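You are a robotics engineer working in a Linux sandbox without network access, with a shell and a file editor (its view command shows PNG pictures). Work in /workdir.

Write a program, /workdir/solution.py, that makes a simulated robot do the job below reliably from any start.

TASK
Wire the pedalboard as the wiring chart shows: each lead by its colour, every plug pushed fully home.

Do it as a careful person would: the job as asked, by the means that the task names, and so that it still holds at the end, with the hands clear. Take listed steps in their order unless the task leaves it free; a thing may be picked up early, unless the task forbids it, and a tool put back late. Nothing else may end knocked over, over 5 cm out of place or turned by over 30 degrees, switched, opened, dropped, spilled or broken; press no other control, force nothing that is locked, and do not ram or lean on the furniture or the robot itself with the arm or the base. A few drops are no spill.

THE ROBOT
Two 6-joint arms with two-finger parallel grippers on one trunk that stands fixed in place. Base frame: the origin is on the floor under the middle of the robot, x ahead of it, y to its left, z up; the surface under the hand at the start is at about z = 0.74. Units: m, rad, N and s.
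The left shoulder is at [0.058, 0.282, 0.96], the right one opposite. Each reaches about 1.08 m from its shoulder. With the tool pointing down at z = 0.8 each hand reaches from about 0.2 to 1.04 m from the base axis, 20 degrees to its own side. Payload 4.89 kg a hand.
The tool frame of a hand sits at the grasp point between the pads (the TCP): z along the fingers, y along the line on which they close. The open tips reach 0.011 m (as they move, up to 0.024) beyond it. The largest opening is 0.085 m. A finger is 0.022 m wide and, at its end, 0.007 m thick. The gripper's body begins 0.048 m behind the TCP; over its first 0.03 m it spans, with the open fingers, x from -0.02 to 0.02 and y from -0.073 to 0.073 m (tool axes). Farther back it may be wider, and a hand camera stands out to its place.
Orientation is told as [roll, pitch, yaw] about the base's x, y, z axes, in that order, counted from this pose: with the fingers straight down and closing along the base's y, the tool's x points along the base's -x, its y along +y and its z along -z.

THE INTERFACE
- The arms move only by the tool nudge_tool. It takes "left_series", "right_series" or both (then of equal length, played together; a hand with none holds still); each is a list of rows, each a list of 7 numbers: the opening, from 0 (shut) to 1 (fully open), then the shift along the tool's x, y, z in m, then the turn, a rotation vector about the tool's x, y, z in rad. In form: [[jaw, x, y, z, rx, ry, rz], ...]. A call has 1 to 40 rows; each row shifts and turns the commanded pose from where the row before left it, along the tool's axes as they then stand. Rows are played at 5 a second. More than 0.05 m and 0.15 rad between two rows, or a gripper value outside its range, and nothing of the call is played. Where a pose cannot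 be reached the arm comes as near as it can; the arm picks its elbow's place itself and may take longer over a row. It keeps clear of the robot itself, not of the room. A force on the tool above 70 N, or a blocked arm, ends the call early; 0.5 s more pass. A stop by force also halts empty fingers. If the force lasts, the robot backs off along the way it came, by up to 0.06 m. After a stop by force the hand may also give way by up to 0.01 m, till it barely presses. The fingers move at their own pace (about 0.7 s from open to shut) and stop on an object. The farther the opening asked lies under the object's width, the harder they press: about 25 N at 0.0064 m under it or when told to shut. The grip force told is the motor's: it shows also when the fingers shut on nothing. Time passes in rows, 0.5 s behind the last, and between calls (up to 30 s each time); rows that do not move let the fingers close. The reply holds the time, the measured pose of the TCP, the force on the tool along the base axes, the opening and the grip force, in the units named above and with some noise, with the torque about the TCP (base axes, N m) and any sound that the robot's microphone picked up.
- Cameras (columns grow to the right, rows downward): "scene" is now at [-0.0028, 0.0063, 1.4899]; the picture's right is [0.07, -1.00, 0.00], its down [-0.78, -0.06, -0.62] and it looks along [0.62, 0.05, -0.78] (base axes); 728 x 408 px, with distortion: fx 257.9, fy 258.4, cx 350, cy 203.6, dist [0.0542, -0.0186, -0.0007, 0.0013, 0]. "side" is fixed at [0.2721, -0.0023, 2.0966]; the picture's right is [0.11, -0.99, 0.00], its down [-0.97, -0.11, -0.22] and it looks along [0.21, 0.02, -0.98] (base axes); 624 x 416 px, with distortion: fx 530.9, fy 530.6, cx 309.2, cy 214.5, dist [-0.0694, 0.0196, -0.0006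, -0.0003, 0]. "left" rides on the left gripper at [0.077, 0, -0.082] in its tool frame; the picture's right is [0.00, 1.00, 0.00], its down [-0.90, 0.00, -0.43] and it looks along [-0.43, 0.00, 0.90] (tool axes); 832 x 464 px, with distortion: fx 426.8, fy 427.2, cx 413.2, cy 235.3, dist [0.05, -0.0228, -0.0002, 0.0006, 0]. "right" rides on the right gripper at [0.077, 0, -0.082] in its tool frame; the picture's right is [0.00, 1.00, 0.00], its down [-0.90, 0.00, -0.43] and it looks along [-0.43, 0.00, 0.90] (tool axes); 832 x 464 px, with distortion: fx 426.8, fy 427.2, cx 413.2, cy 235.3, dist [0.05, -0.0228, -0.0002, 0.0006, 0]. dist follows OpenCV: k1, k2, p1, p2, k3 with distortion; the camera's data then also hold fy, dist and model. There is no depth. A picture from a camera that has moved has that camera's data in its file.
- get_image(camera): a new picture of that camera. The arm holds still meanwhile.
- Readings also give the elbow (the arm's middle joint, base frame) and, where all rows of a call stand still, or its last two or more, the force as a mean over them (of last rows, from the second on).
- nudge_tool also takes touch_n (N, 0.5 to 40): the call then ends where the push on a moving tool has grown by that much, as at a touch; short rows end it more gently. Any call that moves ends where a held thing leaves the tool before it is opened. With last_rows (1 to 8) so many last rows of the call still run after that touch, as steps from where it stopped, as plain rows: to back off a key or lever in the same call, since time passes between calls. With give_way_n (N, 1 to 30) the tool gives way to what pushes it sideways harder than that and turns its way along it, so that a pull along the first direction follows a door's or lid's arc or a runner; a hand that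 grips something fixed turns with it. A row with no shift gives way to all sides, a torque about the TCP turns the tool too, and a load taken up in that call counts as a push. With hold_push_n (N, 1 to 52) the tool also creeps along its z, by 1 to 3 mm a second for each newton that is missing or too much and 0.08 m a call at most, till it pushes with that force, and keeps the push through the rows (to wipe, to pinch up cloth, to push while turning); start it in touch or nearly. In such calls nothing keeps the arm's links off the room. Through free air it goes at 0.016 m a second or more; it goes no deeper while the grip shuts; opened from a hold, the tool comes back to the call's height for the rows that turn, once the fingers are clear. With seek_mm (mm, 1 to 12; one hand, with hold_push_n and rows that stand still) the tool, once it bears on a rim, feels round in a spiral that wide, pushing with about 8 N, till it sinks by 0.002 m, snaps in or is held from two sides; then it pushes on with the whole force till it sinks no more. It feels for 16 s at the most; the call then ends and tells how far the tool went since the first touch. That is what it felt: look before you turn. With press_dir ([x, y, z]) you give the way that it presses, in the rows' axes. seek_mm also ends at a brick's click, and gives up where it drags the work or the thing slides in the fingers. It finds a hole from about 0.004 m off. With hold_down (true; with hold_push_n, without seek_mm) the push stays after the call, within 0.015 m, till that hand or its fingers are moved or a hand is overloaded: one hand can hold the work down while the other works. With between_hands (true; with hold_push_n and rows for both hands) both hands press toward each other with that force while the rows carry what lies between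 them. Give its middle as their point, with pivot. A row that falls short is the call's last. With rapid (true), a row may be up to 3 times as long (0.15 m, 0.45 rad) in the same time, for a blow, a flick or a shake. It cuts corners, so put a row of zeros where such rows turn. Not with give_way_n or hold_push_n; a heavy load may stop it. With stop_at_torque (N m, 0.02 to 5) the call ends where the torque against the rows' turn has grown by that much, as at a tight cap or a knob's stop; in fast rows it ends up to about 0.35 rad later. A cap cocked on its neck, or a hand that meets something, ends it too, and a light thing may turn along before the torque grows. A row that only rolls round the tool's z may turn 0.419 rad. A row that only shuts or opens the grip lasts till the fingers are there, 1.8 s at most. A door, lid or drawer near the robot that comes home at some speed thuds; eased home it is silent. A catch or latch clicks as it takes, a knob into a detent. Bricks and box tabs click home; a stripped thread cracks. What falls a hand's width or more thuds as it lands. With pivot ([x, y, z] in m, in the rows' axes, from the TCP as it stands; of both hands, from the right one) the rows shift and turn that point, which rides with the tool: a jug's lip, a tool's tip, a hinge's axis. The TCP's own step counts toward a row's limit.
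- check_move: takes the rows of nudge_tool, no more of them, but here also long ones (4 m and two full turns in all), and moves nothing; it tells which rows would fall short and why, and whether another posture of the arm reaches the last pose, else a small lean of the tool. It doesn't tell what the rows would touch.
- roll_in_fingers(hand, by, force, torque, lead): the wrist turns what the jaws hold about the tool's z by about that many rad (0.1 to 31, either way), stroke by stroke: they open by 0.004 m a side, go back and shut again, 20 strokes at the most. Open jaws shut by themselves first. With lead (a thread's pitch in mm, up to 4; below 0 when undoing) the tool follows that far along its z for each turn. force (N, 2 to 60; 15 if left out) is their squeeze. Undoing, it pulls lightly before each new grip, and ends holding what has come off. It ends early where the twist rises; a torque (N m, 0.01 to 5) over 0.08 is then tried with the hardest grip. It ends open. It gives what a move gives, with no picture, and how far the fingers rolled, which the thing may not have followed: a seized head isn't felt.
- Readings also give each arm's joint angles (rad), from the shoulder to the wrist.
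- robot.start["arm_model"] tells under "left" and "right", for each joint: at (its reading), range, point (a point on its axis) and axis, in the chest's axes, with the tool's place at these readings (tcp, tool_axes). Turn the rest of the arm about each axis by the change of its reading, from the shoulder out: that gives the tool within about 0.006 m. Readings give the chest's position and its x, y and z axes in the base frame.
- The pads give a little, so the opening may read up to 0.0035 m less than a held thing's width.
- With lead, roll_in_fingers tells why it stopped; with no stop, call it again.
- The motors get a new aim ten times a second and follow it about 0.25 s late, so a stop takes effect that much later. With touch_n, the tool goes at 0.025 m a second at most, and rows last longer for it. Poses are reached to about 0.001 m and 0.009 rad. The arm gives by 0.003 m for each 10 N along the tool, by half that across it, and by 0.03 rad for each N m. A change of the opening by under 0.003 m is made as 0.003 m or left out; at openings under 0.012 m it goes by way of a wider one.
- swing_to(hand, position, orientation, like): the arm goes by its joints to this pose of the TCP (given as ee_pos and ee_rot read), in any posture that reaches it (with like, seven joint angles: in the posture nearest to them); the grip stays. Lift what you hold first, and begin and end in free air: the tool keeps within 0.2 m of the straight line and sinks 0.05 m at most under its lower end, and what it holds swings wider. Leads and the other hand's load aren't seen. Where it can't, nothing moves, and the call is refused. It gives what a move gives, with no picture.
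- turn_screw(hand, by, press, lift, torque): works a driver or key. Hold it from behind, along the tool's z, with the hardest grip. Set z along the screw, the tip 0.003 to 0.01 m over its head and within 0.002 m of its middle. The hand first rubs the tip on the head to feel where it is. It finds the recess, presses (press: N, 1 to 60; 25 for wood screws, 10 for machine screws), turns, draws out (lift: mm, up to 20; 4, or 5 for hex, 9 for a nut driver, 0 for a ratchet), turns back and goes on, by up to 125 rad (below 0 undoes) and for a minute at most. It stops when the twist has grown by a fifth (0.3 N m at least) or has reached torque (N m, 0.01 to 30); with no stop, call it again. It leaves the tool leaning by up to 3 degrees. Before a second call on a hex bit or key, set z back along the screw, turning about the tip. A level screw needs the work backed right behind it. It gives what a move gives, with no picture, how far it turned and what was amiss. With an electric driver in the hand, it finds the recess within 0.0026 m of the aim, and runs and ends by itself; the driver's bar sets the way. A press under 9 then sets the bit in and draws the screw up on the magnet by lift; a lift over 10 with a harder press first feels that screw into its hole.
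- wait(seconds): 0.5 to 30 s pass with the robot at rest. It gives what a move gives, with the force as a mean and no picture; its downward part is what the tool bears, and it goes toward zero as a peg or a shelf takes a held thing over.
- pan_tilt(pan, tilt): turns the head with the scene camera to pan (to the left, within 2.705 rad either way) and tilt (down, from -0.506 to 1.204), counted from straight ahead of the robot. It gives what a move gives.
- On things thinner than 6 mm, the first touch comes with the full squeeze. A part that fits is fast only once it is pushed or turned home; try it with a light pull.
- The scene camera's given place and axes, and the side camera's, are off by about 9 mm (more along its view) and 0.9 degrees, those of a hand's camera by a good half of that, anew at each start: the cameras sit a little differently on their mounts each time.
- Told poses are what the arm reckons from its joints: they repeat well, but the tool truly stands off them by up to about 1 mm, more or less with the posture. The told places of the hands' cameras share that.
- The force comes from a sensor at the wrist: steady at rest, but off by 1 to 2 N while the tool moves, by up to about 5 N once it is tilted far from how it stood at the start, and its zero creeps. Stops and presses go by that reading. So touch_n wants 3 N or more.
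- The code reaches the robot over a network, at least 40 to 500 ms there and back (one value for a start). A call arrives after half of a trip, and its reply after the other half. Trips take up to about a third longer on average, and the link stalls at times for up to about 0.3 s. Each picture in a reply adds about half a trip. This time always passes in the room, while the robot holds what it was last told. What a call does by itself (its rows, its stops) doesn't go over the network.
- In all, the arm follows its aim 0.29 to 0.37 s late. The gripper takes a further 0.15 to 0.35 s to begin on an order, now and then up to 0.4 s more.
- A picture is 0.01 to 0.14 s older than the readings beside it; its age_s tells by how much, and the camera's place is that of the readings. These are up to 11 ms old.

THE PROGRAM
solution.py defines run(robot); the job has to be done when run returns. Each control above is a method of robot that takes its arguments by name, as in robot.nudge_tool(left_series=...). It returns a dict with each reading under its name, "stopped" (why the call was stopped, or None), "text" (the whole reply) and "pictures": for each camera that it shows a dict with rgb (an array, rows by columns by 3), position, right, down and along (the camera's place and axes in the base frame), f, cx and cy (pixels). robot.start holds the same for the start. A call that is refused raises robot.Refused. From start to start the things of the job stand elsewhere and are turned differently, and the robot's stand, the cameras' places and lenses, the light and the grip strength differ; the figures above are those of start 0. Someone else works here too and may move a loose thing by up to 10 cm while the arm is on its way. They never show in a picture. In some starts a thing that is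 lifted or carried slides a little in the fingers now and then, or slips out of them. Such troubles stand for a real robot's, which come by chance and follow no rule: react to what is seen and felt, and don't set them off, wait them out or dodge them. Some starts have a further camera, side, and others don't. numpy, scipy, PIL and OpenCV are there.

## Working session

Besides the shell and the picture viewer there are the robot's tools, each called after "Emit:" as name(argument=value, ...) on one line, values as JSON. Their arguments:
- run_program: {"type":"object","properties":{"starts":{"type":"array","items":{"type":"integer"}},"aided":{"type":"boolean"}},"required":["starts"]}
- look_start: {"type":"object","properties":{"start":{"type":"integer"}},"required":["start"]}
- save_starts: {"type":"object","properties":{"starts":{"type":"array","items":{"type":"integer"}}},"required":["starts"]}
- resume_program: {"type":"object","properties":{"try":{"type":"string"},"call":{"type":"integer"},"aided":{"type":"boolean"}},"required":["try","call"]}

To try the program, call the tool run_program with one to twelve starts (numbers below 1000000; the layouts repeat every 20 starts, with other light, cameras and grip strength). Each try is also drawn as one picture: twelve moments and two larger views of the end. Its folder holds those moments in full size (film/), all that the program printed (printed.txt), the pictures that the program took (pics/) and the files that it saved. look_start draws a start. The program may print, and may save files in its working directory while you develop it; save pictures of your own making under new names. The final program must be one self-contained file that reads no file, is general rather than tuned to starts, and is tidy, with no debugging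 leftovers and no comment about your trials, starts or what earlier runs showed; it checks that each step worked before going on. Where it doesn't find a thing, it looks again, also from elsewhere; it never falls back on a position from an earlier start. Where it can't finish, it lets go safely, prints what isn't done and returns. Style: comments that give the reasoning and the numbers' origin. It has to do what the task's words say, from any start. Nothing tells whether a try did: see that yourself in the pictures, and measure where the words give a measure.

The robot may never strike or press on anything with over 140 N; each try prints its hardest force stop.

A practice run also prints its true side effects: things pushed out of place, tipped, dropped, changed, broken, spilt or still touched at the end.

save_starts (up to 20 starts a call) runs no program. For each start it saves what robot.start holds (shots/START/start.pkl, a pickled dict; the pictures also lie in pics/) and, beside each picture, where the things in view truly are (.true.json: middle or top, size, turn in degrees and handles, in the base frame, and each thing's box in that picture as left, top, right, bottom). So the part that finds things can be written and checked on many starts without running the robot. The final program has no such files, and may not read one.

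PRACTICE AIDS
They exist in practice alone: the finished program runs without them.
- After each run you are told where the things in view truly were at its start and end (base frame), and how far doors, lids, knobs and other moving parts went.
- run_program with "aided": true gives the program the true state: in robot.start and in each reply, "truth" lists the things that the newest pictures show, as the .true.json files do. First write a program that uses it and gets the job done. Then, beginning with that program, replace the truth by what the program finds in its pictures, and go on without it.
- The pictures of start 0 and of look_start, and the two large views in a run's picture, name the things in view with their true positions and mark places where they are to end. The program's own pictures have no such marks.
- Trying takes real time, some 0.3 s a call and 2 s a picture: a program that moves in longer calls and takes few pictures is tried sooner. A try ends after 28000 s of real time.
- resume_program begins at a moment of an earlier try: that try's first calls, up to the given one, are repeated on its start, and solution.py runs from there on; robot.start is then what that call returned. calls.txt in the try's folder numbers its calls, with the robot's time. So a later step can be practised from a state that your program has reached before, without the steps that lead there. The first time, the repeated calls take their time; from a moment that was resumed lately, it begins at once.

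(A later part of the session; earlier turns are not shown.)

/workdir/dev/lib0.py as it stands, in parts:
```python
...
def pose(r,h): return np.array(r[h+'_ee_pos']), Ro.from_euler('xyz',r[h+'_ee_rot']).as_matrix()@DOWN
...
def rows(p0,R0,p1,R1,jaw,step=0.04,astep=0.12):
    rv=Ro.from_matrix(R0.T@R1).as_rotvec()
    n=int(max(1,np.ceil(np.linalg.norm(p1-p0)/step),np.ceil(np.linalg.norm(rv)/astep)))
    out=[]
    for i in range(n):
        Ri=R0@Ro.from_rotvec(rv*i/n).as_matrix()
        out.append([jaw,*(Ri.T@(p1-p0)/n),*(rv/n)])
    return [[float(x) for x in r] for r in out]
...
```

```bash
cd /workdir; grep -v -E '^(left|right|chest|head|time)' runs/003_start0/printed.txt | cut -c1-330 | head -64; python3 -c "
import pickle,cv2,numpy as np
L=pickle.load(open('runs/003_start0/log.pkl','rb'))
ims=[q['pictures'][h]['rgb'][::-1,::-1,::-1][:,200:640] for h,q,r,t in L]
cv2.imwrite('v/a.png',np.vstack([np.hstack([ims[i] for i in I]) for I in [[1,4,8,10],[2,5,9,11]]]))
"
```

```text
go [ 0.62 -0.1   0.85] t 2.2 [0.6198, -0.0997, 0.8503] [-0.002, -0.198, -0.002] F [0.1, 0.2, 0.1] T [-0.02, 0.0, -0.03] w 0.0343 0.1 None []
wait t 3.4 [0.6197, -0.0997, 0.8503] [-0.002, -0.199, -0.002] F [0.3, 0.0, 0.3] T [0.01, 0.03, -0.02] w 0.0343 0.1 None []
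wait t 4.7 [0.6197, -0.0997, 0.8502] [-0.002, -0.199, -0.002] F [0.2, 0.3, 0.5] T [-0.04, 0.04, -0.03] w 0.0343 0.1 None []
zero t 5.8 [0.6197, -0.0997, 0.8502] [-0.002, -0.199, -0.002] F [0.1, 0.4, 0.2] T [-0.04, 0.02, -0.04] w 0.0343 0.1 None []
zero t 6.9 [0.6197, -0.0997, 0.8502] [-0.002, -0.199, -0.002] F [0.2, 0.1, 0.3] T [0.0, 0.02, -0.03] w 0.0343 0.1 None []
zero t 8.0 [0.6197, -0.0997, 0.8502] [-0.002, -0.199, -0.002] F [0.2, 0.4, 0.3] T [-0.05, 0.02, -0.03] w 0.0343 0.1 None []
wait t 9.2 [0.6197, -0.0997, 0.8502] [-0.002, -0.199, -0.002] F [0.4, 0.1, 0.3] T [0.0, 0.05, -0.02] w 0.0343 0.0 None []
y+.5 t 10.3 [0.6197, -0.0997, 0.8502] [-0.002, -0.199, -0.002] F [0.6, 0.2, 0.4] T [-0.03, 0.09, -0.02] w 0.0343 0.0 None []
y+.5 t 11.4 [0.6197, -0.0989, 0.85] [-0.002, -0.199, -0.002] F [0.2, 0.0, 0.1] T [0.02, 0.02, 0.0] w 0.0343 0.0 None []
y+.5 t 12.5 [0.6198, -0.0989, 0.85] [-0.002, -0.199, -0.002] F [0.0, 0.2, 0.3] T [0.0, 0.0, -0.01] w 0.0343 0.0 None []
y+.5 t 13.6 [0.6198, -0.0977, 0.85] [-0.002, -0.199, -0.002] F [0.3, 0.0, 0.6] T [0.02, 0.05, 0.0] w 0.0343 0.0 None []
y+10 t 14.7 [0.6201, -0.0882, 0.8502] [-0.002, -0.199, -0.004] F [0.6, -0.6, -0.2] T [0.09, 0.05, 0.01] w 0.0343 0.0 None []
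y+10 t 15.8 [0.6192, -0.0776, 0.8502] [-0.002, -0.199, -0.002] F [0.5, -0.1, 0.0] T [0.01, 0.04, 0.0] w 0.0343 0.1 None []
y+10 t 16.8 [0.62, -0.0681, 0.8504] [-0.002, -0.199, -0.004] F [0.3, -0.7, -0.1] T [0.09, 0.02, 0.0] w 0.0343 0.1 None []
y-10 settle t 18.5 [0.6192, -0.0778, 0.8504] [-0.002, -0.199, -0.002] F [0.2, 0.6, 0.3] T [-0.08, 0.04, -0.04] w 0.0343 0.0 None []
y-10 settle t 20.2 [0.6201, -0.0882, 0.8504] [-0.002, -0.199, -0.002] F [0.4, 0.0, -0.3] T [0.02, 0.06, -0.01] w 0.0343 0.2 None []
y-10 settle t 21.9 [0.6198, -0.0981, 0.8501] [-0.002, -0.199, -0.002] F [0.3, 0.2, -0.5] T [0.0, 0.04, -0.06] w 0.0343 0.0 None []
go [ 0.55 -0.16  0.78] t 23.4 [0.5502, -0.1596, 0.7802] [0.002, -0.201, -0.003] F [0.7, -0.3, 0.5] T [0.05, 0.12, 0.0] w 0.0124 0.2 None []
go [ 0.5502 -0.1596  0.7502] t 26.2 [0.5504, -0.1595, 0.7657] [0.0, -0.199, -0.002] F [0.5, 0.1, 0.5] T [0.0, 0.05, 0.0] w 0.0124 0.0 stopped in row 10 (right hand): the force on the tool changed by as much as was asked; the commanded pose now lies on the row's line, as far along as the tool got ["stopped in row 10 (right hand):
wait t 27.4 [0.5504, -0.1595, 0.7657] [0.0, -0.199, -0.002] F [0.2, -0.1, 0.1] T [0.02, 0.01, 0.01] w 0.0124 0.0 None []
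go [ 0.5504 -0.1595  0.7857] t 29.1 [0.5504, -0.1596, 0.7857] [0.0, -0.199, 0.007] F [-0.1, -0.7, -0.3] T [0.12, -0.03, -0.02] w 0.0292 0.0 None []
go [ 0.5504 -0.1596  0.7557] t 32.6 [0.5498, -0.1598, 0.7648] [0.0, -0.199, 0.007] F [0.5, 0.2, 0.4] T [-0.03, 0.06, -0.01] w 0.0292 0.0 stopped in row 14 (right hand): the force on the tool changed by as much as was asked; the commanded pose now lies on the row's line, as far along as the tool got ["stopped in row 14 (right han
wait t 33.8 [0.5498, -0.1598, 0.7648] [0.0, -0.199, 0.007] F [0.2, 0.0, 0.4] T [0.01, 0.03, -0.01] w 0.0292 0.0 None []
go [ 0.5498 -0.1598  0.8048] t 35.1 [0.5498, -0.16, 0.8053] [0.0, -0.199, 0.007] F [0.0, 0.1, 0.2] T [-0.01, 0.0, -0.04] w 0.0292 0.1 None []
go [0.6  0.06 0.86] t 39.0 [0.5997, 0.0599, 0.8602] [0.005, -0.702, -1.576] F [0.4, -0.1, 0.6] T [0.06, 0.06, -0.04] w 0.0852 0.0 None []
go [ 0.5953 -0.1041  0.7961] t 40.3 [0.5952, -0.104, 0.7961] [-0.002, -0.199, 0.138] F [0.0, 0.2, 0.4] T [-0.01, -0.01, -0.01] w 0.0292 0.1 None []
  pic 0 blue plug [ 0.5039 -0.1168  0.8612] [ 0.5969  0.0823 -0.7981] [('blue plug', [0.61, -0.102, 0.747], -82.0, 90), ('blue plug', [0.626, -0.221, 0.747], -82.0, 90)]
go [ 0.5953 -0.1041  0.7661] t 42.7 [0.5952, -0.1044, 0.7662] [0.002, -0.202, 0.136] F [0.2, 0.3, 0.6] T [-0.02, 0.03, -0.02] w 0.0292 0.1 None []
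  pic 1 blue plug [ 0.5036 -0.1171  0.8313] [ 0.5977  0.0825 -0.7975] [('blue plug', [0.61, -0.102, 0.747], -82.0, 90), ('blue plug', [0.626, -0.221, 0.747], -82.0, 90)]
  pic 2 blue plug [0.5999 0.1714 0.8724] [ 0.0019 -0.9119 -0.4105] [('blue plug', [0.61, -0.102, 0.747], -82.0, 90), ('blue plug', [0.626, -0.221, 0.747], -82.0, 90)]
shut t 45.1 [0.5951, -0.1044, 0.7661] [0.002, -0.202, 0.136] F [0.1, 0.0, 1.2] T [0.01, 0.04, -0.02] w 0.0139 24.8 None []
wait t 46.4 [0.5951, -0.1044, 0.7661] [0.002, -0.202, 0.136] F [0.0, 0.2, 0.4] T [-0.01, 0.0, -0.03] w 0.0139 24.4 None []
  pic 3 blue plug [ 0.5036 -0.1171  0.8313] [ 0.5975  0.0825 -0.7976] [('blue plug', [0.61, -0.103, 0.747], -82.0, 90), ('blue plug', [0.626, -0.221, 0.747], -82.0, 90)]
go [ 0.5951 -0.1044  0.8061] t 48.6 [0.5952, -0.1043, 0.8058] [0.002, -0.202, 0.136] F [0.3, 0.1, -0.3] T [-0.01, 0.02, -0.04] w 0.0139 24.7 None []
  pic 4 blue plug [ 0.5039 -0.117   0.871 ] [ 0.5974  0.0827 -0.7976] [('blue plug', [0.61, -0.103, 0.787], -82.0, 90), ('blue plug', [0.627, -0.222, 0.747], -82.0, 90)]
  pic 5 blue plug [0.5999 0.1714 0.8724] [ 0.0019 -0.9119 -0.4105] [('blue plug', [0.61, -0.103, 0.787], -82.0, 90), ('blue plug', [0.627, -0.222, 0.747], -82.0, 90)]
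go [ 0.622  -0.0887  0.8009] t 51.0 [0.6219, -0.0892, 0.8014] [0.002, -0.199, 0.005] F [-0.1, -0.4, -0.6] T [0.06, -0.02, -0.01] w 0.0139 24.7 None []
  pic 6 blue plug [ 0.5301 -0.0898  0.867 ] [ 0.6006  0.0031 -0.7995] [('blue plug', [0.636, -0.089, 0.782], -90.0, 90), ('blue plug', [0.627, -0.222, 0.747], -86.0, 90)]
  pic 7 blue plug [0.5999 0.1714 0.8724] [ 0.0019 -0.9119 -0.4104] [('blue plug', [0.636, -0.089, 0.783], -90.0, 90), ('blue plug', [0.627, -0.222, 0.747], -86.0, 90)]
go [ 0.6669 -0.0892  0.8014] t 55.1 [0.6445, -0.0888, 0.8003] [0.002, -0.196, 0.004] F [2.7, 0.3, -0.8] T [0.01, -0.04, -0.01] w 0.0139 24.6 stopped in row 13 (right hand): the force on the tool changed by as much as was asked; the commanded pose now lies on the row's line, as far along as the tool got ["stopped in row 13 (right
wait t 56.3 [0.6441, -0.0889, 0.8001] [0.002, -0.201, 0.003] F [2.2, 0.5, -2.9] T [0.01, 0.04, 0.01] w 0.0139 24.4 None []
  pic 8 blue plug [ 0.5519 -0.0895  0.8654] [ 0.6029  0.0034 -0.7978] [('blue plug', [0.659, -0.089, 0.781], -90.0, 90), ('blue plug', [0.627, -0.222, 0.747], -87.0, 90)]
  pic 9 blue plug [0.6    0.1714 0.8723] [ 0.0019 -0.9119 -0.4104] [('blue plug', [0.659, -0.089, 0.781], -90.0, 90), ('blue plug', [0.627, -0.222, 0.747], -87.0, 90)]
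seek t 63.2 [0.663, -0.0883, 0.8005] [-0.012, -0.149, -0.005] F [-2.4, -0.4, -0.4] T [0.01, 0.02, 0.03] w 0.0139 24.6 stopped in row 5 (right hand): it sank and bears again, or is held from two sides; the commanded pose is now the measured one ['the right tool went since the first touch: [0.0142, 0.0005, 0.0003]', 'heard: snap',
the right tool went since the first touch: [0.0142, 0.0005, 0.0003]
heard: snap
stopped in row 5 (right hand): it sank and bears again, or is held from two sides; the commanded pose is now the measured one
wait t 64.4 [0.663, -0.0883, 0.8005] [-0.012, -0.149, -0.005] F [-0.2, 0.0, -0.7] T [-0.01, 0.02, 0.02] w 0.0139 24.7 None []
  pic 10 blue plug [ 0.5744 -0.0871  0.8705] [ 0.5597 -0.0146 -0.8286] [('blue plug', [0.676, -0.089, 0.781], -90.0, 90), ('blue plug', [0.628, -0.223, 0.747], -92.0, 90)]
  pic 11 blue plug [0.5999 0.1713 0.8724] [ 0.0019 -0.9119 -0.4104] [('blue plug', [0.676, -0.089, 0.781], -90.0, 90), ('blue plug', [0.628, -0.223, 0.747], -92.0, 90)]
open t 66.6 [0.663, -0.0883, 0.8005] [-0.012, -0.149, -0.005] F [-0.6, -0.3, 0.1] T [0.02, -0.08, 0.0] w 0.0257 0.1 None []
wait t 67.8 [0.663, -0.0883, 0.8005] [-0.012, -0.149, -0.005] F [-0.5, -0.5, 0.1] T [0.05, -0.07, 0.0] w 0.0257 0.0 None []
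go [ 0.653  -0.0883  0.8505] t 69.9 [0.6531, -0.0883, 0.8499] [-0.012, -0.149, -0.005] F [0.0, 0.2, -0.4] T [0.0, -0.01, -0.03] w 0.0257 0.1 None []
  pic 12 blue plug [ 0.5646 -0.0869  0.9202] [ 0.5598 -0.0147 -0.8285] [('blue plug', [0.676, -0.089, 0.781], -90.0, 90), ('blue plug', [0.628, -0.223, 0.747], -92.0, 90)]
  pic 13 blue plug [0.5999 0.1714 0.8724] [ 0.0019 -0.9119 -0.4105] [('blue plug', [0.676, -0.089, 0.781], -90.0, 90), ('blue plug', [0.628, -0.223, 0.747], -92.0, 90)]
```

View /workdir/v/a.png

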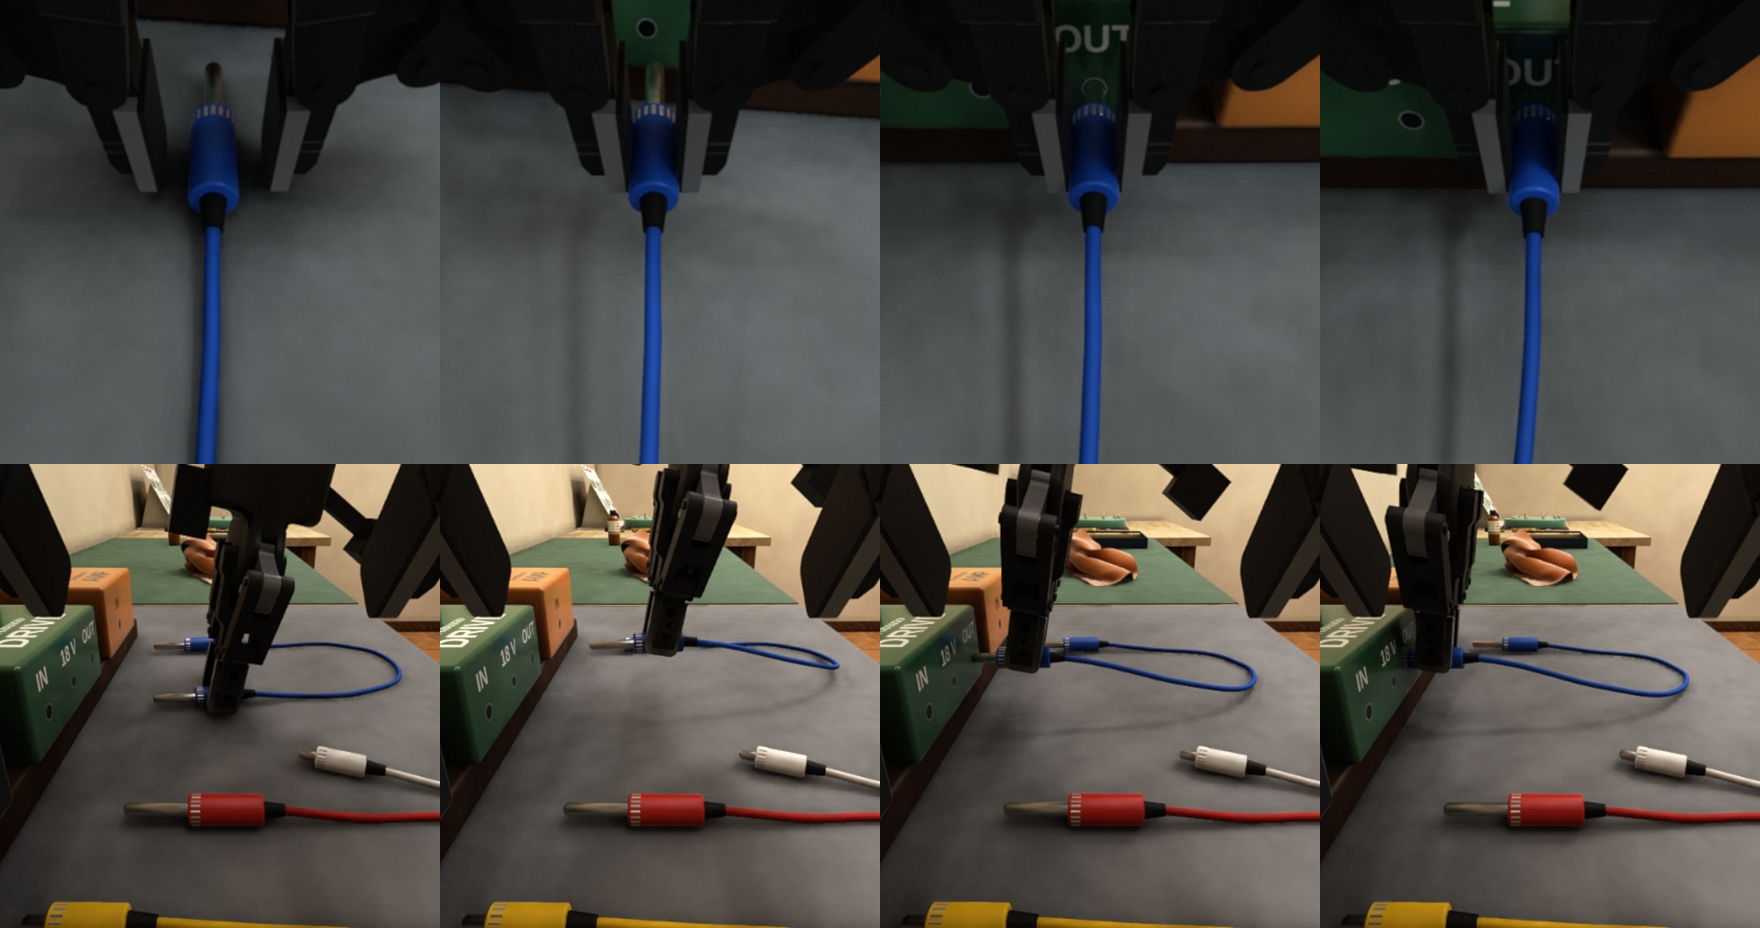

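```bash
cd /workdir; cat > dev/core.py <<'EOF'
import cv2
import numpy as np
from scipy.optimize import least_squares
from scipy.spatial.transform import Rotation

TABLE_Z = 0.74
UP = np.array([0.0, 0.0, 1.0])
SOCKET_RISE = 0.0412
SOCKETS = {
    "TUNER OUT": 0.0, "TUNER 9 V": -0.040, "SUPPLY 9 V": -0.113, "SUPPLY 18 V": -0.161,
    "DRIVE IN": -0.231, "DRIVE 18 V": -0.270, "DRIVE OUT": -0.309, "AMP IN": -0.393,
}
PEDALS = (
    (0.020, -0.063, 0.070, (200, 200, 185)),
    (-0.089, -0.187, 0.068, (35, 35, 38)),
    (-0.212, -0.328, 0.072, (45, 105, 60)),
    (-0.354, -0.454, 0.078, (185, 110, 45)),
)
PEDAL_DEPTH = 0.118
BOARD_MIDDLE = -0.217

def turn_z(angle):
    return Rotation.from_rotvec(angle * UP).as_matrix()

def tool_axes(yaw, pitch, roll=0.0):
    return turn_z(yaw) @ Rotation.from_euler("yx", [-pitch, roll]).as_matrix() @ np.diag([-1.0, 1.0, -1.0])

class View:
    def __init__(self, picture, mount=np.zeros(6)):
        self.picture = picture
        self.rgb = np.asarray(picture["rgb"])
        told = np.stack([picture["right"], picture["down"], picture["along"]], axis=1)
        self.place = np.asarray(picture["position"]) + told @ mount[:3]
        self.axes = told @ Rotation.from_rotvec(mount[3:]).as_matrix()

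    def project(self, points):
        pic = self.picture
        q = (np.asarray(points) - self.place) @ self.axes
        depth = np.maximum(q[..., 2], 1e-3)
        x, y = q[..., 0] / depth, q[..., 1] / depth
        k1, k2, p1, p2, k3 = pic.get("dist", np.zeros(5))
        r2 = np.minimum(x * x + y * y, 2.0)
        gain = 1 + r2 * (k1 + r2 * (k2 + r2 * k3))
        u = x * gain + 2 * p1 * x * y + p2 * (r2 + 2 * x * x)
        v = y * gain + p1 * (r2 + 2 * y * y) + 2 * p2 * x * y
        return np.stack([pic["f"] * u + pic["cx"], pic.get("fy", pic["f"]) * v + pic["cy"]], axis=-1)

    def sample(self, image, points, outside=0.0):
        uv = self.project(points).astype(np.float32)
        return cv2.remap(image, uv[..., 0], uv[..., 1], cv2.INTER_LINEAR,
                         borderMode=cv2.BORDER_CONSTANT, borderValue=(outside,) * 3)

    def sees(self, points, margin=0):
        uv = self.project(points)
        size = np.array(self.rgb.shape[1::-1])
        return np.all((uv >= margin) & (uv < size - margin), axis=-1)

def grid(origin, row_axis, rows, column_axis, columns):
    return origin + rows[:, None, None] * row_axis + columns[None, :, None] * column_axis

class Board:
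    def __init__(self, x, y, z, yaw):
        self.pose = np.array([x, y, z, yaw])
        self.origin, self.yaw, self.axes = self.pose[:3], yaw, turn_z(yaw)
        self.inward, self.left = self.axes[:, 0], self.axes[:, 1]
        self.table = z - SOCKET_RISE

    def world(self, local):
        return self.origin + np.asarray(local) @ self.axes.T

    def local(self, points):
        return (np.asarray(points) - self.origin) @ self.axes

    def socket(self, name):
        return self.world([0.0, SOCKETS[name], 0.0])

def find_board(view):
    """Match the four coloured pedal tops in a bird's-eye resampling of a picture."""
    cell = 0.004
    depth, across = np.arange(-0.02, PEDAL_DEPTH + 0.01, cell), np.arange(-0.47, 0.04, cell)
    pattern = np.full((len(depth), len(across), 3), 60.0, np.float32)
    on_top = (depth >= 0) & (depth <= PEDAL_DEPTH)
    for left, right, _, rgb in PEDALS:
        pattern[np.ix_(on_top, (across <= left) & (across >= right))] = rgb
    pattern = np.log(pattern + 20)
    image = np.log(cv2.GaussianBlur(view.rgb.astype(np.float32), (0, 0), 1.0) + 20)
    best = (-1.0, None)
    for yaw in np.radians(np.arange(-36, 37, 1.5)):
        axes = turn_z(yaw)
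        points = grid(np.array([0.8, 0.0, TABLE_Z + 0.072]), axes[:, 0], np.arange(-0.35, 0.4, cell),
                      axes[:, 1], np.arange(-0.65, 0.65, cell))
        match = cv2.matchTemplate(view.sample(image, points, float(np.median(image))), pattern,
                                  cv2.TM_CCOEFF_NORMED)
        _, score, _, (column, row) = cv2.minMaxLoc(match)
        if score > best[0]:
            x, y, _ = points[row, column] - axes @ [depth[0], across[0], 0.0]
            best = (score, Board(x, y, TABLE_Z + SOCKET_RISE, yaw))
    return best

def find_sockets(view, board, reach):
    """Pixels of the empty sockets, sought within reach of where the board puts them."""
    cell, half = 0.0002, 28
    span = np.arange(-round(reach / cell) - half, round(reach / cell) + half + 1) * cell
    radius = np.hypot(*np.mgrid[-half:half + 1, -half:half + 1]) * cell
    disc = (radius <= half * cell).astype(np.float32)
    grey = view.rgb.astype(np.float32).mean(axis=2)
    scores = {}
    for name in SOCKETS:
        centre = board.socket(name)
        if not view.sees(centre, 15):
            continue
        hole = 0.0029 if name.endswith("V") else 0.0033
        # A dark hole, a thin bright nut, and a face of any shade: fit the two contrasts freely.
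        shapes = np.stack([disc, disc * np.clip((radius - hole) / 0.0008 + 0.5, 0, 1),
                           disc * np.exp(-0.5 * ((radius - hole - 0.0005) / 0.0005) ** 2)], axis=-1)
        basis, signs = np.linalg.qr(shapes.reshape(-1, 3))
        basis = (basis * np.sign(np.diag(signs))).reshape(shapes.shape).astype(np.float32)
        points = grid(centre, UP, span, board.left, span)
        patch = view.sample(grey, points)
        level, step, ring = (cv2.matchTemplate(patch, basis[..., i].copy(), cv2.TM_CCORR) for i in range(3))
        spread = cv2.matchTemplate(patch ** 2, disc, cv2.TM_CCORR) - level ** 2
        explained = np.maximum(step, 0) ** 2 + np.maximum(ring, 0) ** 2
        scores[name] = (explained / (spread + 4.0 * disc.sum()), points[half:-half, half:-half])
    if not scores:
        return {}
    # The sockets are off by nearly the same amount, which tells them from the letters above them.
    near = np.ones((21, 21), np.uint8)
    votes = sum(cv2.dilate(score, near) for score, _ in scores.values()) + 0.1 * sum(s for s, _ in scores.values())
    window = cv2.dilate((votes == votes.max()).astype(np.uint8), np.ones((31, 31), np.uint8))
    found = {}
    for name, (score, points) in scores.items():
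        _, best, _, (column, row) = cv2.minMaxLoc(score * window)
        if best > 0.6:
            found[name] = view.project(points[row, column])
        DEBUG.append((name, round(best, 2)))
    return found

DEBUG = []

def adjust(sightings, board):
    """Fit the camera's mount and the board's pose to (picture, {socket: pixel}) pairs."""
    def misfit(x):
        fitted = Board(*x[6:])
        pixels = [View(picture, x[:6]).project([fitted.socket(name) for name in found]) - list(found.values())
                  for picture, found in sightings]
        priors = np.r_[x[:3] / 0.005, x[3:6] / 0.01, (fitted.table - TABLE_Z) / 0.003]
        return np.r_[np.concatenate(pixels).ravel() / 0.3, priors]

    fit = least_squares(misfit, np.r_[np.zeros(6), board.pose], loss="soft_l1", f_scale=2.0, x_scale=0.001)
    return fit.x[:6], Board(*fit.x[6:]), 0.3 * float(np.sqrt(np.mean(fit.fun[:-7] ** 2)))
EOF
cat > dev/t1.py <<'EOF'
import sys,pickle,time; sys.path.insert(0,'dev')
from core import *
np.set_printoptions(precision=4,suppress=True,linewidth=200)
for i in range(20):
    s=pickle.load(open(f'shots/{i}/start.pkl','rb'))
    t=time.time()
    print(i,*['%s %.2f %s'%(c,sc,b.pose.round(3)) for c in ('scene','side') for sc,b in [find_board(View(s['pictures'][c]))]],round(time.time()-t,1))
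L=pickle.load(open('runs/002_start0/log.pkl','rb'))
P=[q['pictures']['right'] for h,q,r in L if h=='right']
sc,b=find_board(View(P[8])); print(sc,b.pose)
S=[];m=np.zeros(6)
for i in [5,6,7,0,8,2,4]:
    DEBUG.clear()
    f=find_sockets(View(P[i],m),b,0.02 if len(S)<2 else 0.006); S.append((P[i],f)); m,b,e=adjust(S,b); print(i,DEBUG,'\n',m,b.pose,e)
EOF
python3 dev/t1.py
```

```text
0 scene 0.68 [0.654 0.22  0.781 0.   ] side 0.65 [0.674 0.22  0.781 0.   ] 1.4
1 scene 0.69 [0.774 0.22  0.781 0.   ] side 0.54 [ 0.816  0.244  0.781 -0.157] 1.3
2 scene 0.62 [0.758 0.216 0.781 0.   ] side 0.63 [0.83  0.22  0.781 0.   ] 1.3
3 scene 0.67 [0.694 0.116 0.781 0.   ] side 0.58 [0.668 0.089 0.781 0.026] 1.2
4 scene 0.59 [0.758 0.108 0.781 0.   ] side 0.64 [0.83  0.108 0.781 0.   ] 1.2
5 scene 0.67 [0.642 0.316 0.781 0.   ] side 0.71 [0.682 0.32  0.781 0.   ] 1.3
6 scene 0.66 [ 0.717  0.254  0.781 -0.026] side 0.67 [ 0.801  0.276  0.781 -0.026] 1.2
7 scene 0.64 [0.828 0.221 0.781 0.026] side 0.64 [0.898 0.224 0.781 0.   ] 1.2
8 scene 0.68 [0.778 0.108 0.781 0.   ] side 0.66 [0.838 0.128 0.781 0.   ] 1.3
9 scene 0.63 [ 0.691  0.169  0.781 -0.079] side 0.59 [ 0.666  0.155  0.781 -0.052] 1.2
10 scene 0.63 [0.782 0.28  0.781 0.   ] side 0.68 [0.838 0.272 0.781 0.   ] 1.4
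11 scene 0.67 [0.81  0.308 0.781 0.026] side 0.56 [0.761 0.257 0.781 0.157] 1.3
12 scene 0.69 [0.83  0.161 0.781 0.026] side 0.56 [ 0.878  0.162  0.781 -0.026] 1.2
13 scene 0.66 [ 0.806  0.278  0.781 -0.131] side 0.69 [0.826 0.272 0.781 0.   ] 1.2
14 scene 0.69 [0.684 0.229 0.781 0.026] side 0.67 [ 0.739  0.21   0.781 -0.026] 1.3
15 scene 0.62 [0.662 0.16  0.781 0.026] side 0.65 [ 0.744  0.183  0.781 -0.052] 1.3
16 scene 0.56 [ 0.998 -0.261  0.781 -0.34 ] side 0.66 [0.834 0.168 0.781 0.   ] 1.5
17 scene 0.64 [ 0.754  0.289  0.781 -0.026] side 0.55 [0.735 0.25  0.781 0.026] 1.3
18 scene 0.70 [0.678 0.284 0.781 0.   ] side 0.53 [ 0.715  0.249  0.781 -0.052] 1.2
19 scene 0.65 [0.646 0.22  0.781 0.   ] side 0.56 [ 0.661  0.228  0.781 -0.105] 1.2
0.5511783957481384 [ 0.6717  0.2194  0.7812 -0.0262]
5 [('TUNER OUT', 0.89), ('TUNER 9 V', 0.9), ('SUPPLY 9 V', 0.89), ('SUPPLY 18 V', 0.05), ('DRIVE IN', 0.05), ('DRIVE 18 V', 0.01), ('DRIVE OUT', 0.1), ('AMP IN', 0.08)] 
 [ 0.      0.0031 -0.0017 -0.0029  0.0026  0.0046] [ 0.6824  0.2217  0.7799 -0.0008] 0.05031626067139493
6 [('TUNER OUT', 0.85), ('TUNER 9 V', 0.84), ('SUPPLY 9 V', 0.12), ('SUPPLY 18 V', 0.71), ('DRIVE IN', 0.91), ('DRIVE 18 V', 0.9), ('DRIVE OUT', 0.93), ('AMP IN', 0.96)] 
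 [-0.0013  0.0044 -0.0015  0.0029  0.0008  0.0054] [ 0.6829  0.2199  0.7796 -0.0024] 0.06913180183775867
7 [('TUNER OUT', 0.82), ('TUNER 9 V', 0.84), ('SUPPLY 9 V', 0.88), ('SUPPLY 18 V', 0.83), ('DRIVE IN', 0.9), ('DRIVE 18 V', 0.85), ('DRIVE OUT', 0.86), ('AMP IN', 0.89)] 
 [-0.0007  0.0038 -0.002   0.0003  0.0011  0.0032] [ 0.6818  0.2204  0.7798 -0.0006] 0.13380740059353616
0 [('SUPPLY 18 V', 0.81), ('DRIVE IN', 0.91), ('DRIVE 18 V', 0.9), ('DRIVE OUT', 0.92), ('AMP IN', 0.96)] 
 [-0.0019  0.0075 -0.0042 -0.0001  0.0039  0.0015] [0.6812 0.2201 0.7842 0.0025] 0.18849116344017502
8 [('TUNER OUT', 0.83), ('TUNER 9 V', 0.82), ('SUPPLY 9 V', 0.53), ('SUPPLY 18 V', 0.51), ('DRIVE IN', 0.81), ('DRIVE 18 V', 0.75), ('DRIVE OUT', 0.78), ('AMP IN', 0.87)] 
 [-0.0013  0.0052 -0.0029  0.0002  0.0027  0.0027] [0.6816 0.2202 0.7815 0.0003] 0.23692648706026592
2 [('SUPPLY 18 V', 0.89), ('DRIVE IN', 0.91), ('DRIVE 18 V', 0.9), ('DRIVE OUT', 0.92), ('AMP IN', 0.96)] 
 [-0.0009  0.0051 -0.0029 -0.0002  0.0015  0.0032] [ 0.6818  0.2203  0.7815 -0.0004] 0.23743412165329136
4 [('TUNER OUT', 0.83), ('TUNER 9 V', 0.83), ('SUPPLY 9 V', 0.91), ('SUPPLY 18 V', 0.91)] 
 [-0.001   0.0052 -0.0029  0.0002  0.0017  0.0027] [0.6816 0.2203 0.7815 0.0003] 0.24228756200494042
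```

```bash
cd /workdir; python3 - <<'EOF'
s=open('dev/core.py').read()
a=s.index('def find_board'); b=s.index('def find_sockets')
s=s[:a]+'''def board_samples():
    """Points on the board and on the bench before it (board frame), and their log colours."""
    ahead, left = np.eye(3)[:2]
    parts = []

    def patch(origin, axis, length, y_left, y_right, rgb):
        points = grid(np.array(origin), axis, np.arange(0.003, length, 0.008), left,
                      np.arange(y_right + 0.003, y_left, 0.008)).reshape(-1, 3)
        parts.append(np.hstack([points - SOCKET_RISE * UP, np.tile(np.log(np.add(rgb, 20.0)), (len(points), 1))]))

    for y_left, y_right, height, rgb in PEDALS:
        patch([0, 0, height], ahead, 0.04, y_left, y_right, rgb)
        patch([0, 0, PLANK], UP, height - PLANK, y_left, y_right, 0.8 * np.array(rgb))
    patch([0, 0, 0], UP, PLANK, 0.04, -0.47, (30, 18, 15))
    patch([0, 0, 0], -ahead, 0.02, 0.04, -0.47, (80, 82, 85))
    for near, far in zip(PEDALS, PEDALS[1:]):
        patch([0, 0, PLANK], UP, 0.005, near[1], far[0], (30, 18, 15))
    return np.split(np.vstack(parts), 2, axis=1)

def find_board(view):
    """The board pose at which a picture best matches the pedals' colours, and that match (0 to 1)."""
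    points, colours = board_samples()
    image = np.log(cv2.GaussianBlur(view.rgb.astype(np.float32), (0, 0), 1.5) + 20)
    middle = np.array([0.0, BOARD_MIDDLE, 0.0])
    best = np.array([0.8, 0.0, 0.0])
    for steps, counts, thin in (((0.012, 0.02, 0.06), (25, 16, 7), 5), ((0.002, 0.003, 0.012), (7, 7, 5), 1)):
        xs, ys, yaws = (at + step * np.arange(-n, n + 1) for at, step, n in zip(best, steps, counts))
        places = grid((TABLE_Z + SOCKET_RISE) * UP, np.eye(3)[0], xs, np.eye(3)[1], ys).reshape(-1, 3)
        wanted = colours[::thin] - colours[::thin].mean(axis=0)
        score = -1.0
        for yaw in yaws:
            seen = view.sample(image, places[:, None] + (points[::thin] - middle) @ turn_z(yaw).T,
                               float(np.median(image)))
            seen -= seen.mean(axis=1, keepdims=True)
            match = (seen * wanted).sum(axis=(1, 2)) / np.sqrt((seen ** 2).sum(axis=(1, 2)) * (wanted ** 2).sum() + 1)
            if match.max() > score:
                score, best = match.max(), np.r_[places[match.argmax(), :2], yaw]
    x, y, _ = np.r_[best[:2], 0.0] - turn_z(best[2]) @ middle
    return score, Board(x, y, TABLE_Z + SOCKET_RISE, best[2])

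'''+s[b:]
s=s.replace("PEDAL_DEPTH = 0.118","PEDAL_DEPTH = 0.118\nPLANK = 0.025")
open('dev/core.py','w').write(s)
EOF
python3 dev/t1.py
```

```text
0 scene 0.86 [0.693 0.22  0.781 0.024] side 0.66 [0.758 0.22  0.781 0.   ] 1.4
1 scene 0.84 [ 0.833  0.22   0.781 -0.012] side 0.85 [0.827 0.231 0.781 0.024] 1.4
2 scene 0.83 [0.809 0.22  0.781 0.012] side 0.71 [0.832 0.217 0.781 0.   ] 1.4
3 scene 0.86 [ 0.747  0.114  0.781 -0.012] side 0.89 [0.74  0.117 0.781 0.   ] 1.3
4 scene 0.85 [0.813 0.111 0.781 0.012] side 0.81 [0.836 0.105 0.781 0.   ] 1.4
5 scene 0.86 [0.683 0.314 0.781 0.024] side 0.67 [0.766 0.317 0.781 0.   ] 1.4
6 scene 0.86 [0.762 0.257 0.781 0.   ] side 0.81 [0.803 0.271 0.781 0.012] 1.5
7 scene 0.85 [0.893 0.222 0.781 0.012] side 0.67 [0.984 0.22  0.781 0.   ] 1.5
8 scene 0.85 [0.831 0.105 0.781 0.012] side 0.64 [0.922 0.136 0.781 0.   ] 1.4
9 scene 0.83 [0.699 0.162 0.781 0.024] side 0.85 [0.675 0.16  0.781 0.012] 1.4
10 scene 0.85 [0.842 0.28  0.781 0.   ] side 0.79 [0.839 0.268 0.781 0.012] 1.6
11 scene 0.86 [0.871 0.314 0.781 0.012] side 0.85 [0.906 0.345 0.781 0.   ] 1.5
12 scene 0.87 [0.894 0.165 0.781 0.   ] side 0.86 [0.888 0.16  0.781 0.   ] 1.5
13 scene 0.85 [ 0.815  0.271  0.781 -0.012] side 0.67 [0.91  0.271 0.781 0.   ] 1.5
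14 scene 0.86 [0.732 0.231 0.781 0.036] side 0.82 [0.741 0.208 0.781 0.012] 1.4
15 scene 0.85 [0.709 0.165 0.781 0.024] side 0.83 [0.748 0.177 0.781 0.   ] 1.5
16 scene 0.65 [0.827 0.176 0.781 0.012] side 0.79 [0.834 0.165 0.781 0.   ] 1.5
17 scene 0.84 [ 0.807  0.285  0.781 -0.012] side 0.85 [0.806 0.274 0.781 0.   ] 1.4
18 scene 0.86 [0.726 0.285 0.781 0.   ] side 0.87 [0.732 0.257 0.781 0.   ] 1.4
19 scene 0.85 [0.687 0.217 0.781 0.012] side 0.86 [0.672 0.217 0.781 0.   ] 1.4
0.7986928958634473 [0.678  0.222  0.7812 0.    ]
5 [('TUNER OUT', 0.86), ('TUNER 9 V', 0.87), ('SUPPLY 9 V', 0.88), ('SUPPLY 18 V', 0.89), ('DRIVE IN', 0.93), ('DRIVE 18 V', 0.93), ('DRIVE OUT', 0.93), ('AMP IN', 0.79)] 
 [ 0.      0.0031 -0.0017 -0.0029  0.0024  0.0042] [ 0.6821  0.2215  0.78   -0.0019] 0.18859299986307249
6 [('TUNER OUT', 0.85), ('TUNER 9 V', 0.84), ('SUPPLY 9 V', 0.12), ('SUPPLY 18 V', 0.71), ('DRIVE IN', 0.9), ('DRIVE 18 V', 0.9), ('DRIVE OUT', 0.93), ('AMP IN', 0.96)] 
 [-0.0007  0.0039 -0.0016  0.0012  0.0011  0.0045] [ 0.6823  0.2205  0.7797 -0.0023] 0.1617606281897415
7 [('TUNER OUT', 0.83), ('TUNER 9 V', 0.85), ('SUPPLY 9 V', 0.88), ('SUPPLY 18 V', 0.83), ('DRIVE IN', 0.91), ('DRIVE 18 V', 0.84), ('DRIVE OUT', 0.86), ('AMP IN', 0.9)] 
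 [-0.001   0.0035 -0.0018  0.0001  0.0016  0.0032] [ 0.6817  0.2203  0.7797 -0.0001] 0.1946516513466314
0 [('SUPPLY 18 V', 0.81), ('DRIVE IN', 0.91), ('DRIVE 18 V', 0.91), ('DRIVE OUT', 0.92), ('AMP IN', 0.96)] 
 [-0.0017  0.0068 -0.0037 -0.0002  0.0035  0.0022] [0.6813 0.2201 0.7835 0.0017] 0.2124222077911378
8 [('TUNER OUT', 0.83), ('TUNER 9 V', 0.82), ('SUPPLY 9 V', 0.53), ('SUPPLY 18 V', 0.51), ('DRIVE IN', 0.82), ('DRIVE 18 V', 0.75), ('DRIVE OUT', 0.78), ('AMP IN', 0.87)] 
 [-0.0013  0.0051 -0.0027  0.0001  0.0025  0.003 ] [0.6816 0.2202 0.7814 0.    ] 0.23742384269866432
2 [('SUPPLY 18 V', 0.89), ('DRIVE IN', 0.91), ('DRIVE 18 V', 0.9), ('DRIVE OUT', 0.93), ('AMP IN', 0.96)] 
 [-0.001   0.0051 -0.0028  0.      0.0017  0.0032] [ 0.6817  0.2203  0.7815 -0.0004] 0.2393760505734478
4 [('TUNER OUT', 0.83), ('TUNER 9 V', 0.83), ('SUPPLY 9 V', 0.9), ('SUPPLY 18 V', 0.9)] 
 [-0.0011  0.0052 -0.0028  0.0005  0.002   0.0028] [0.6816 0.2202 0.7815 0.0003] 0.24305973290596533
```

```bash
cd /workdir; cat > dev/rig.py <<'EOF'
from core import *
import pickle
np.set_printoptions(precision=4,suppress=True,linewidth=200)
from collections import namedtuple
Kind = namedtuple("Kind", "radius body pin pin_radius")
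JACK = Kind(0.007, 0.034, 0.030, 0.0032)
BARREL = Kind(0.006, 0.026, 0.010, 0.00275)
LEADS = {"blue": (JACK, "DRIVE OUT", "AMP IN"), "white": (BARREL, "SUPPLY 18 V", "DRIVE 18 V"),
         "red": (JACK, "TUNER OUT", "DRIVE IN"), "yellow": (BARREL, "TUNER 9 V", "SUPPLY 9 V")}
LOG=[]
def save():
    out=[]
    for e in LOG:
        e=dict(e); p=dict(e['picture']); p['rgb']=cv2.imencode('.png',p['rgb'])[1]; e['picture']=p; out.append(e)
    pickle.dump(out,open('log.pkl','wb'))
class Hand:
    def __init__(self, robot, name):
        self.robot, self.name = robot, name
        self.side = 1 if name == "left" else -1
        self.reply = robot.start
        self.place, self.axes = self.measured()
        self.gap = 0.085
        self.mount = np.zeros(6)
        self.board = None

    def read(self, what):
        return self.reply[f"{self.name}_{what}"]

    def measured(self):
        axes = Rotation.from_euler("xyz", self.read("ee_rot")).as_matrix() @ tool_axes(0, 0)
        return np.array(self.read("ee_pos")), axes

    def rows_to(self, place, axes, step):
        turn = Rotation.from_matrix(self.axes.T @ axes).as_rotvec()
        count = int(max(1, np.ceil(np.linalg.norm(place - self.place) / step), np.ceil(np.linalg.norm(turn) / 0.12)))
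        return [[self.gap / 0.085, *map(float, (self.axes @ Rotation.from_rotvec(turn * i / count).as_matrix()).T
                                        @ (place - self.place) / count), *map(float, turn / count)]
                for i in range(count)]

    def play(self, rows, **options):
        for first in range(0, len(rows), 40):
            self.reply = self.robot.nudge_tool(**{f"{self.name}_series": rows[first:first + 40]}, **options)
            if self.reply["stopped"]:
                break
        place, axes = self.measured()
        if self.reply["stopped"]:
            self.place, self.axes = place, axes
        return self.reply["stopped"]

    def move(self, *poses, step=0.04, **options):
        rows = []
        for place, axes in poses:
            rows += self.rows_to(place, axes, step)
            self.place, self.axes = np.array(place), axes
        return self.play(rows, **options)

    def shift(self, by, **options):
        return self.move((self.place + by, self.axes), **options)

    def grip(self, gap):
        self.gap = gap
        self.shift(np.zeros(3))
        return self.read("grip_width")

    def show(self,tag):
        r=self.reply;h=self.name
        extra=[l[:70] for l in r['text'].split('\n') if not l.startswith(('left_','right_','chest','head','time','left joints','right joints','stopped'))]
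        print('   ',tag,'t',r['time'],r[h+'_ee_pos'],r[h+'_ee_rot'],'F',r[h+'_wrist_force'],r.get(h+'_mean force'),'w',r[h+'_grip_width'],(r['stopped'] or '')[:95],extra)

    def look(self, tag=''):
        q=self.robot.get_image(camera=self.name)
        self.truth=q.get('truth')
        LOG.append(dict(tag=tag,hand=self.name,picture=q['pictures'][self.name],truth=self.truth,mount=self.mount,board=None if self.board is None else self.board.pose,tool=self.measured(),width=self.read('grip_width')))
        return View(q["pictures"][self.name], self.mount)

    def park(self):
        self.move((np.r_[self.place[:2], max(self.place[2], 0.92)], self.axes), (np.array([0.45, 0.5 * self.side, 1.03]), tool_axes(0, 0.2)))

def calibrate(hand, board):
    sightings = []
    middle = BOARD_MIDDLE + 0.05 * hand.side
    for back, across, rise, yaw, pitch in ((0.13, 0, 0.09, 0, 0.55), (0.09, 0.09, 0.07, -0.5, 0.55), (0.09, -0.09, 0.07, 0.5, 0.55), (0.04, 0, 0.09, 0, 0.15), (0.05,0.08*hand.side,0.045,0,0.45)):
        hand.move((board.world([-back, middle + across, rise]), tool_axes(board.yaw + yaw, pitch)))
        view = hand.look('cal')
        DEBUG.clear()
        found = find_sockets(view, board, 0.03 if len(sightings) < 1 else 0.008)
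        if found:
            sightings.append((view.picture, found))
            hand.mount, board, error = adjust(sightings, board)
        print(hand.name,len(found),hand.mount,board.pose,round(error,2))
    hand.board = board
    return board
EOF
cat > solution.py <<'EOF'
import sys; sys.path.insert(0,'/workdir/dev')
from rig import *
PITCH=0.2
def run(robot):
    try: job(robot)
    finally: save()
def job(robot):
    L,R=Hand(robot,'left'),Hand(robot,'right')
    L.park(); R.park()
    sc,board=find_board(View(robot.get_image(camera='scene')['pictures']['scene'])); print(sc,board.pose)
    for h in (L,R):
        board=calibrate(h,board); h.park()
    def survey():
        T={}
        for h in (L,R):
            h.move((h.board.world([-0.12,BOARD_MIDDLE+0.16*h.side,0.27]),tool_axes(board.yaw,-0.15)))
            h.look('survey')
            for t in h.truth:
                if 'plug' in t['name']: T[(t['name'],tuple(t['centre']))]=t
        print('  ',' | '.join('%s %s %d %d'%(t['name'][0],np.round(board.local(t['centre'])*1000).astype(int),t['yaw']+90,t['tilt']) for t in sorted(T.values(),key=lambda t:t['name'])))
        return list(T.values())
    for colour,(kind,sl,sr) in LEADS.items():
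        for sock in (sr,sl):
            T=[t for t in survey() if t['name']==colour+' plug' and board.local(t['centre'])[0]+(sock==sr)*-1<0 and not (abs(board.local(t['centre'])[1]-SOCKETS[sr])<0.004 and abs(t['centre'][2]-0.781)<0.003)]
            if not T: print('no plug',colour); continue
            t=min(T,key=lambda t:t['centre'][1])
            yaw=np.radians(t['yaw']+90); a=turn_z(yaw)[:,0]
            total=kind.pin+kind.body+0.010
            nose=np.array(t['centre'])+a*(total/2-kind.pin)
            back=0.016
            G=nose-a*back
            h,o=(L,R) if (G[1]+board.socket(sock)[1])/2>board.world([0,BOARD_MIDDLE,0])[1] else (R,L)
            print(colour,sock,h.name)
            o.park(); h.gap=0.085
            b=h.board
            h.move((G+a*0.03+UP*0.09,tool_axes(yaw,-0.25))); h.look('above '+colour)
            A=tool_axes(yaw,PITCH); h.gap=2*kind.radius+0.011
            tcp=G-A[:,2]*0.0195
            h.move((tcp+UP*0.05,A)); h.look('hover '+colour)
            h.shift(-UP*0.043,step=0.015,touch_n=6)
            h.shift(-UP*0.016,step=0.002,touch_n=4); h.show('touch')
            zt=h.place[2]
            h.shift(UP*0.0015); h.look('straddle '+colour)
            w=h.grip(0); h.show('shut'); h.look('shut '+colour)
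            p,Am=h.measured()
            nose[2]=zt-0.025+kind.radius
            held=Am.T@(nose-p); held[1]=0
            A=tool_axes(b.yaw,PITCH)
            S=b.socket(sock); S[2]=zt-0.025+SOCKET_RISE
            pre=S-b.inward*(kind.pin+0.006)-A@held
            h.move((np.r_[h.place[:2],pre[2]+0.025],h.axes),(pre+UP*0.025,A),(pre,A),step=0.02); h.show('pre'); h.look('pre '+colour)
            print('    want',pre,S,[(t['centre'],t['yaw'],t['tilt']) for t in h.truth if t['name']==colour+' plug'])
            h.shift(b.inward*(kind.pin+0.008),step=0.002,touch_n=5); h.show('in')
            h.play([[0,0,0,0,0,0,0]]*5,hold_push_n=25,seek_mm=4,press_dir=[float(x) for x in h.axes.T@b.inward]); h.show('seek')
            h.place,h.axes=h.measured()
            print('    nose',b.local(h.place+h.axes@held)-[0,SOCKETS[sock],0])
            h.look('home '+colour)
            h.shift(-b.inward*0.001); h.show('pull')
            h.shift(b.inward*0.001)
            h.grip(2*kind.radius+0.008)
            h.move((h.place+UP*0.03-b.inward*0.004,h.axes),step=0.01); h.look('after '+colour)
            print('    true',[(np.round(b.local(t['centre'])*1000,1),t['yaw'],t['tilt']) for t in h.truth if t['name']==colour+' plug'])
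            h.gap=0.085
            h.shift(UP*0.08)
    survey()
    L.park();R.park()
EOF
```

```text
(no output)
```

Emit:
run_program(starts=[0], aided=true)

```text
start 0: the program ran to its end; ended at 426 s after 239 calls; force stops 0; side effects: none; picture: runs/004_start0/film.png
truly, at the start (base frame, m): yellow lead middle [0.537, 0.137, 0.743]; yellow plug middle [0.645, 0.197, 0.746], turned -90.0 degrees; yellow plug middle [0.642, 0.077, 0.746], turned -91.0 degrees; red lead middle [0.49, 0.078, 0.744]; red plug middle [0.609, 0.139, 0.747], turned -84.0 degrees; red plug middle [0.606, 0.021, 0.747], turned -91.0 degrees; white lead middle [0.448, 0.072, 0.745]; white plug middle [0.567, 0.099, 0.746], turned -106.0 degrees; white plug middle [0.533, -0.02, 0.746], turned -111.0 degrees; blue lead middle [0.503, -0.178, 0.743]; blue plug middle [0.61, -0.102, 0.747], turned -82.0 degrees; blue plug middle [0.626, -0.221, 0.747], turned -82.0 degrees
truly, at the end (base frame, m): yellow lead middle [0.537, 0.137, 0.743]; yellow plug middle [0.645, 0.197, 0.746], turned -90.0 degrees; yellow plug middle [0.642, 0.077, 0.746], turned -91.0 degrees; red lead middle [0.576, 0.105, 0.761]; red plug middle [0.676, 0.22, 0.781], turned -90.0 degrees; red plug middle [0.676, -0.011, 0.781], turned -90.0 degrees; white lead middle [0.564, 0.003, 0.759]; white plug middle [0.668, 0.059, 0.779], turned -91.0 degrees; white plug middle [0.67, -0.05, 0.781], turned -91.0 degrees; blue lead middle [0.561, -0.133, 0.76]; blue plug middle [0.676, -0.089, 0.781], turned -90.0 degrees; blue plug middle [0.676, -0.173, 0.781], turned -90.0 degrees; flannel middle [0.618, -0.702, 0.764], its own corners [[0.657, -0.702, 0.741], [0.612, -0.792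, 0.741], [0.588, -0.735, 0.741], [0.606, -0.557, 0.741]], 23% lying open
776, 0.7899] [-0.002, -0.199, -0.021] F [0.5, 0.5, 1.1] None w 0.0228 stopped in row 8 (left hand): the force on the tool changed by as much as was asked; the comman []
    shut t 327.3 [0.6355, 0.0767, 0.7907] [0.0, -0.199, -0.021] F [0.4, 0.0, -0.2] [0.08, 0.11, 0.22] w 0.0  []
    pre t 330.0 [0.6476, 0.1054, 0.8254] [0.003, -0.201, 0.002] F [0.4, -0.6, 0.1] None w 0.0  []
    want [0.6476 0.1062 0.8259] [0.6831 0.1062 0.8061] [([0.645, 0.197, 0.746], -90.0, 90), ([0.642, 0.077, 0.746], -91.0, 90)]
    in t 333.0 [0.6655, 0.1052, 0.825] [0.003, -0.201, 0.002] F [0.6, 0.0, 0.9] None w 0.0  []
    seek t 350.7 [0.6711, 0.1054, 0.8274] [0.014, -0.049, 0.005] F [-9.9, 4.7, 4.2] [-9.57, 2.37, -0.19] w 0.0  ['the left tool went since the first touch: [0.0032, 0.0004, 0.0022]']
    nose [ 0.0043 -0.0004  0.0247]
    pull t 352.1 [0.6709, 0.1048, 0.8269] [0.016, -0.054, 0.005] F [-3.8, 2.4, 2.5] None w 0.0  []
    true [(array([-38.2, -22.2, -34.2]), -90.0, 90), (array([ -41.1, -142.2,  -34.2]), -91.0, 90)]
   b [  -6 -309    0] 0 90 | b [  -6 -393    0] 0 90 | r [-6  0  0] 0 90 | r [  -6 -231    0] 0 90 | w [ -14 -161   -2] 0 95 | w [ -12 -270    0] -1 89 | y [-37 -23 -35] 0 90 | y [ -40 -143  -35] -1 90
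yellow TUNER 9 V left
    touch t 376.8 [0.6376, 0.0762, 0.7973] [-0.012, -0.209, -0.021] F [-0.8, -0.6, 1.3] None w 0.0231 stopped in row 4 (left hand): the force on the tool changed by as much as was asked; the comman []
    shut t 379.9 [0.6382, 0.0759, 0.7981] [-0.002, -0.208, -0.015] F [-0.3, 0.3, 0.8] [-1.17, -0.11, 1.26] w 0.0  []
    pre t 383.3 [0.6509, 0.1794, 0.8336] [0.009, -0.201, -0.002] F [0.1, -0.4, 0.2] None w 0.0  []
    want [0.6506 0.1792 0.8334] [0.6832 0.1792 0.8135] [([0.645, 0.197, 0.746], -90.0, 90), ([0.642, 0.077, 0.746], -91.0, 90)]
    in t 386.4 [0.669, 0.1798, 0.8336] [0.009, -0.201, -0.002] F [0.4, -0.6, 0.0] None w 0.0  []
    seek t 405.6 [0.7485, 0.179, 0.8373] [0.007, -0.187, -0.002] F [-0.3, -0.2, -0.2] [-0.87, -0.21, 0.93] w 0.0  ['the left tool went since the first touch: [0.0709, 0.0, 0.0023]']
    nose [0.0817 0.     0.037 ]
    pull t 407.1 [0.7477, 0.1792, 0.8377] [0.007, -0.187, -0.002] F [0.3, 0.1, -0.3] None w 0.0  []
    true [(array([-38.2, -22.2, -34.2]), -90.0, 90), (array([ -41.1, -142.2,  -34.2]), -91.0, 90)]
   b [  -6 -309    0] 0 90 | b [  -6 -393    0] 0 90 | r [-6  0  0] 0 90 | r [  -6 -231    0] 0 90 | w [ -14 -161   -2] -1 95 | w [ -12 -270    0] -1 89 | y [-37 -23 -35] 0 90 | y [ -40 -143  -35] -1 90
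```

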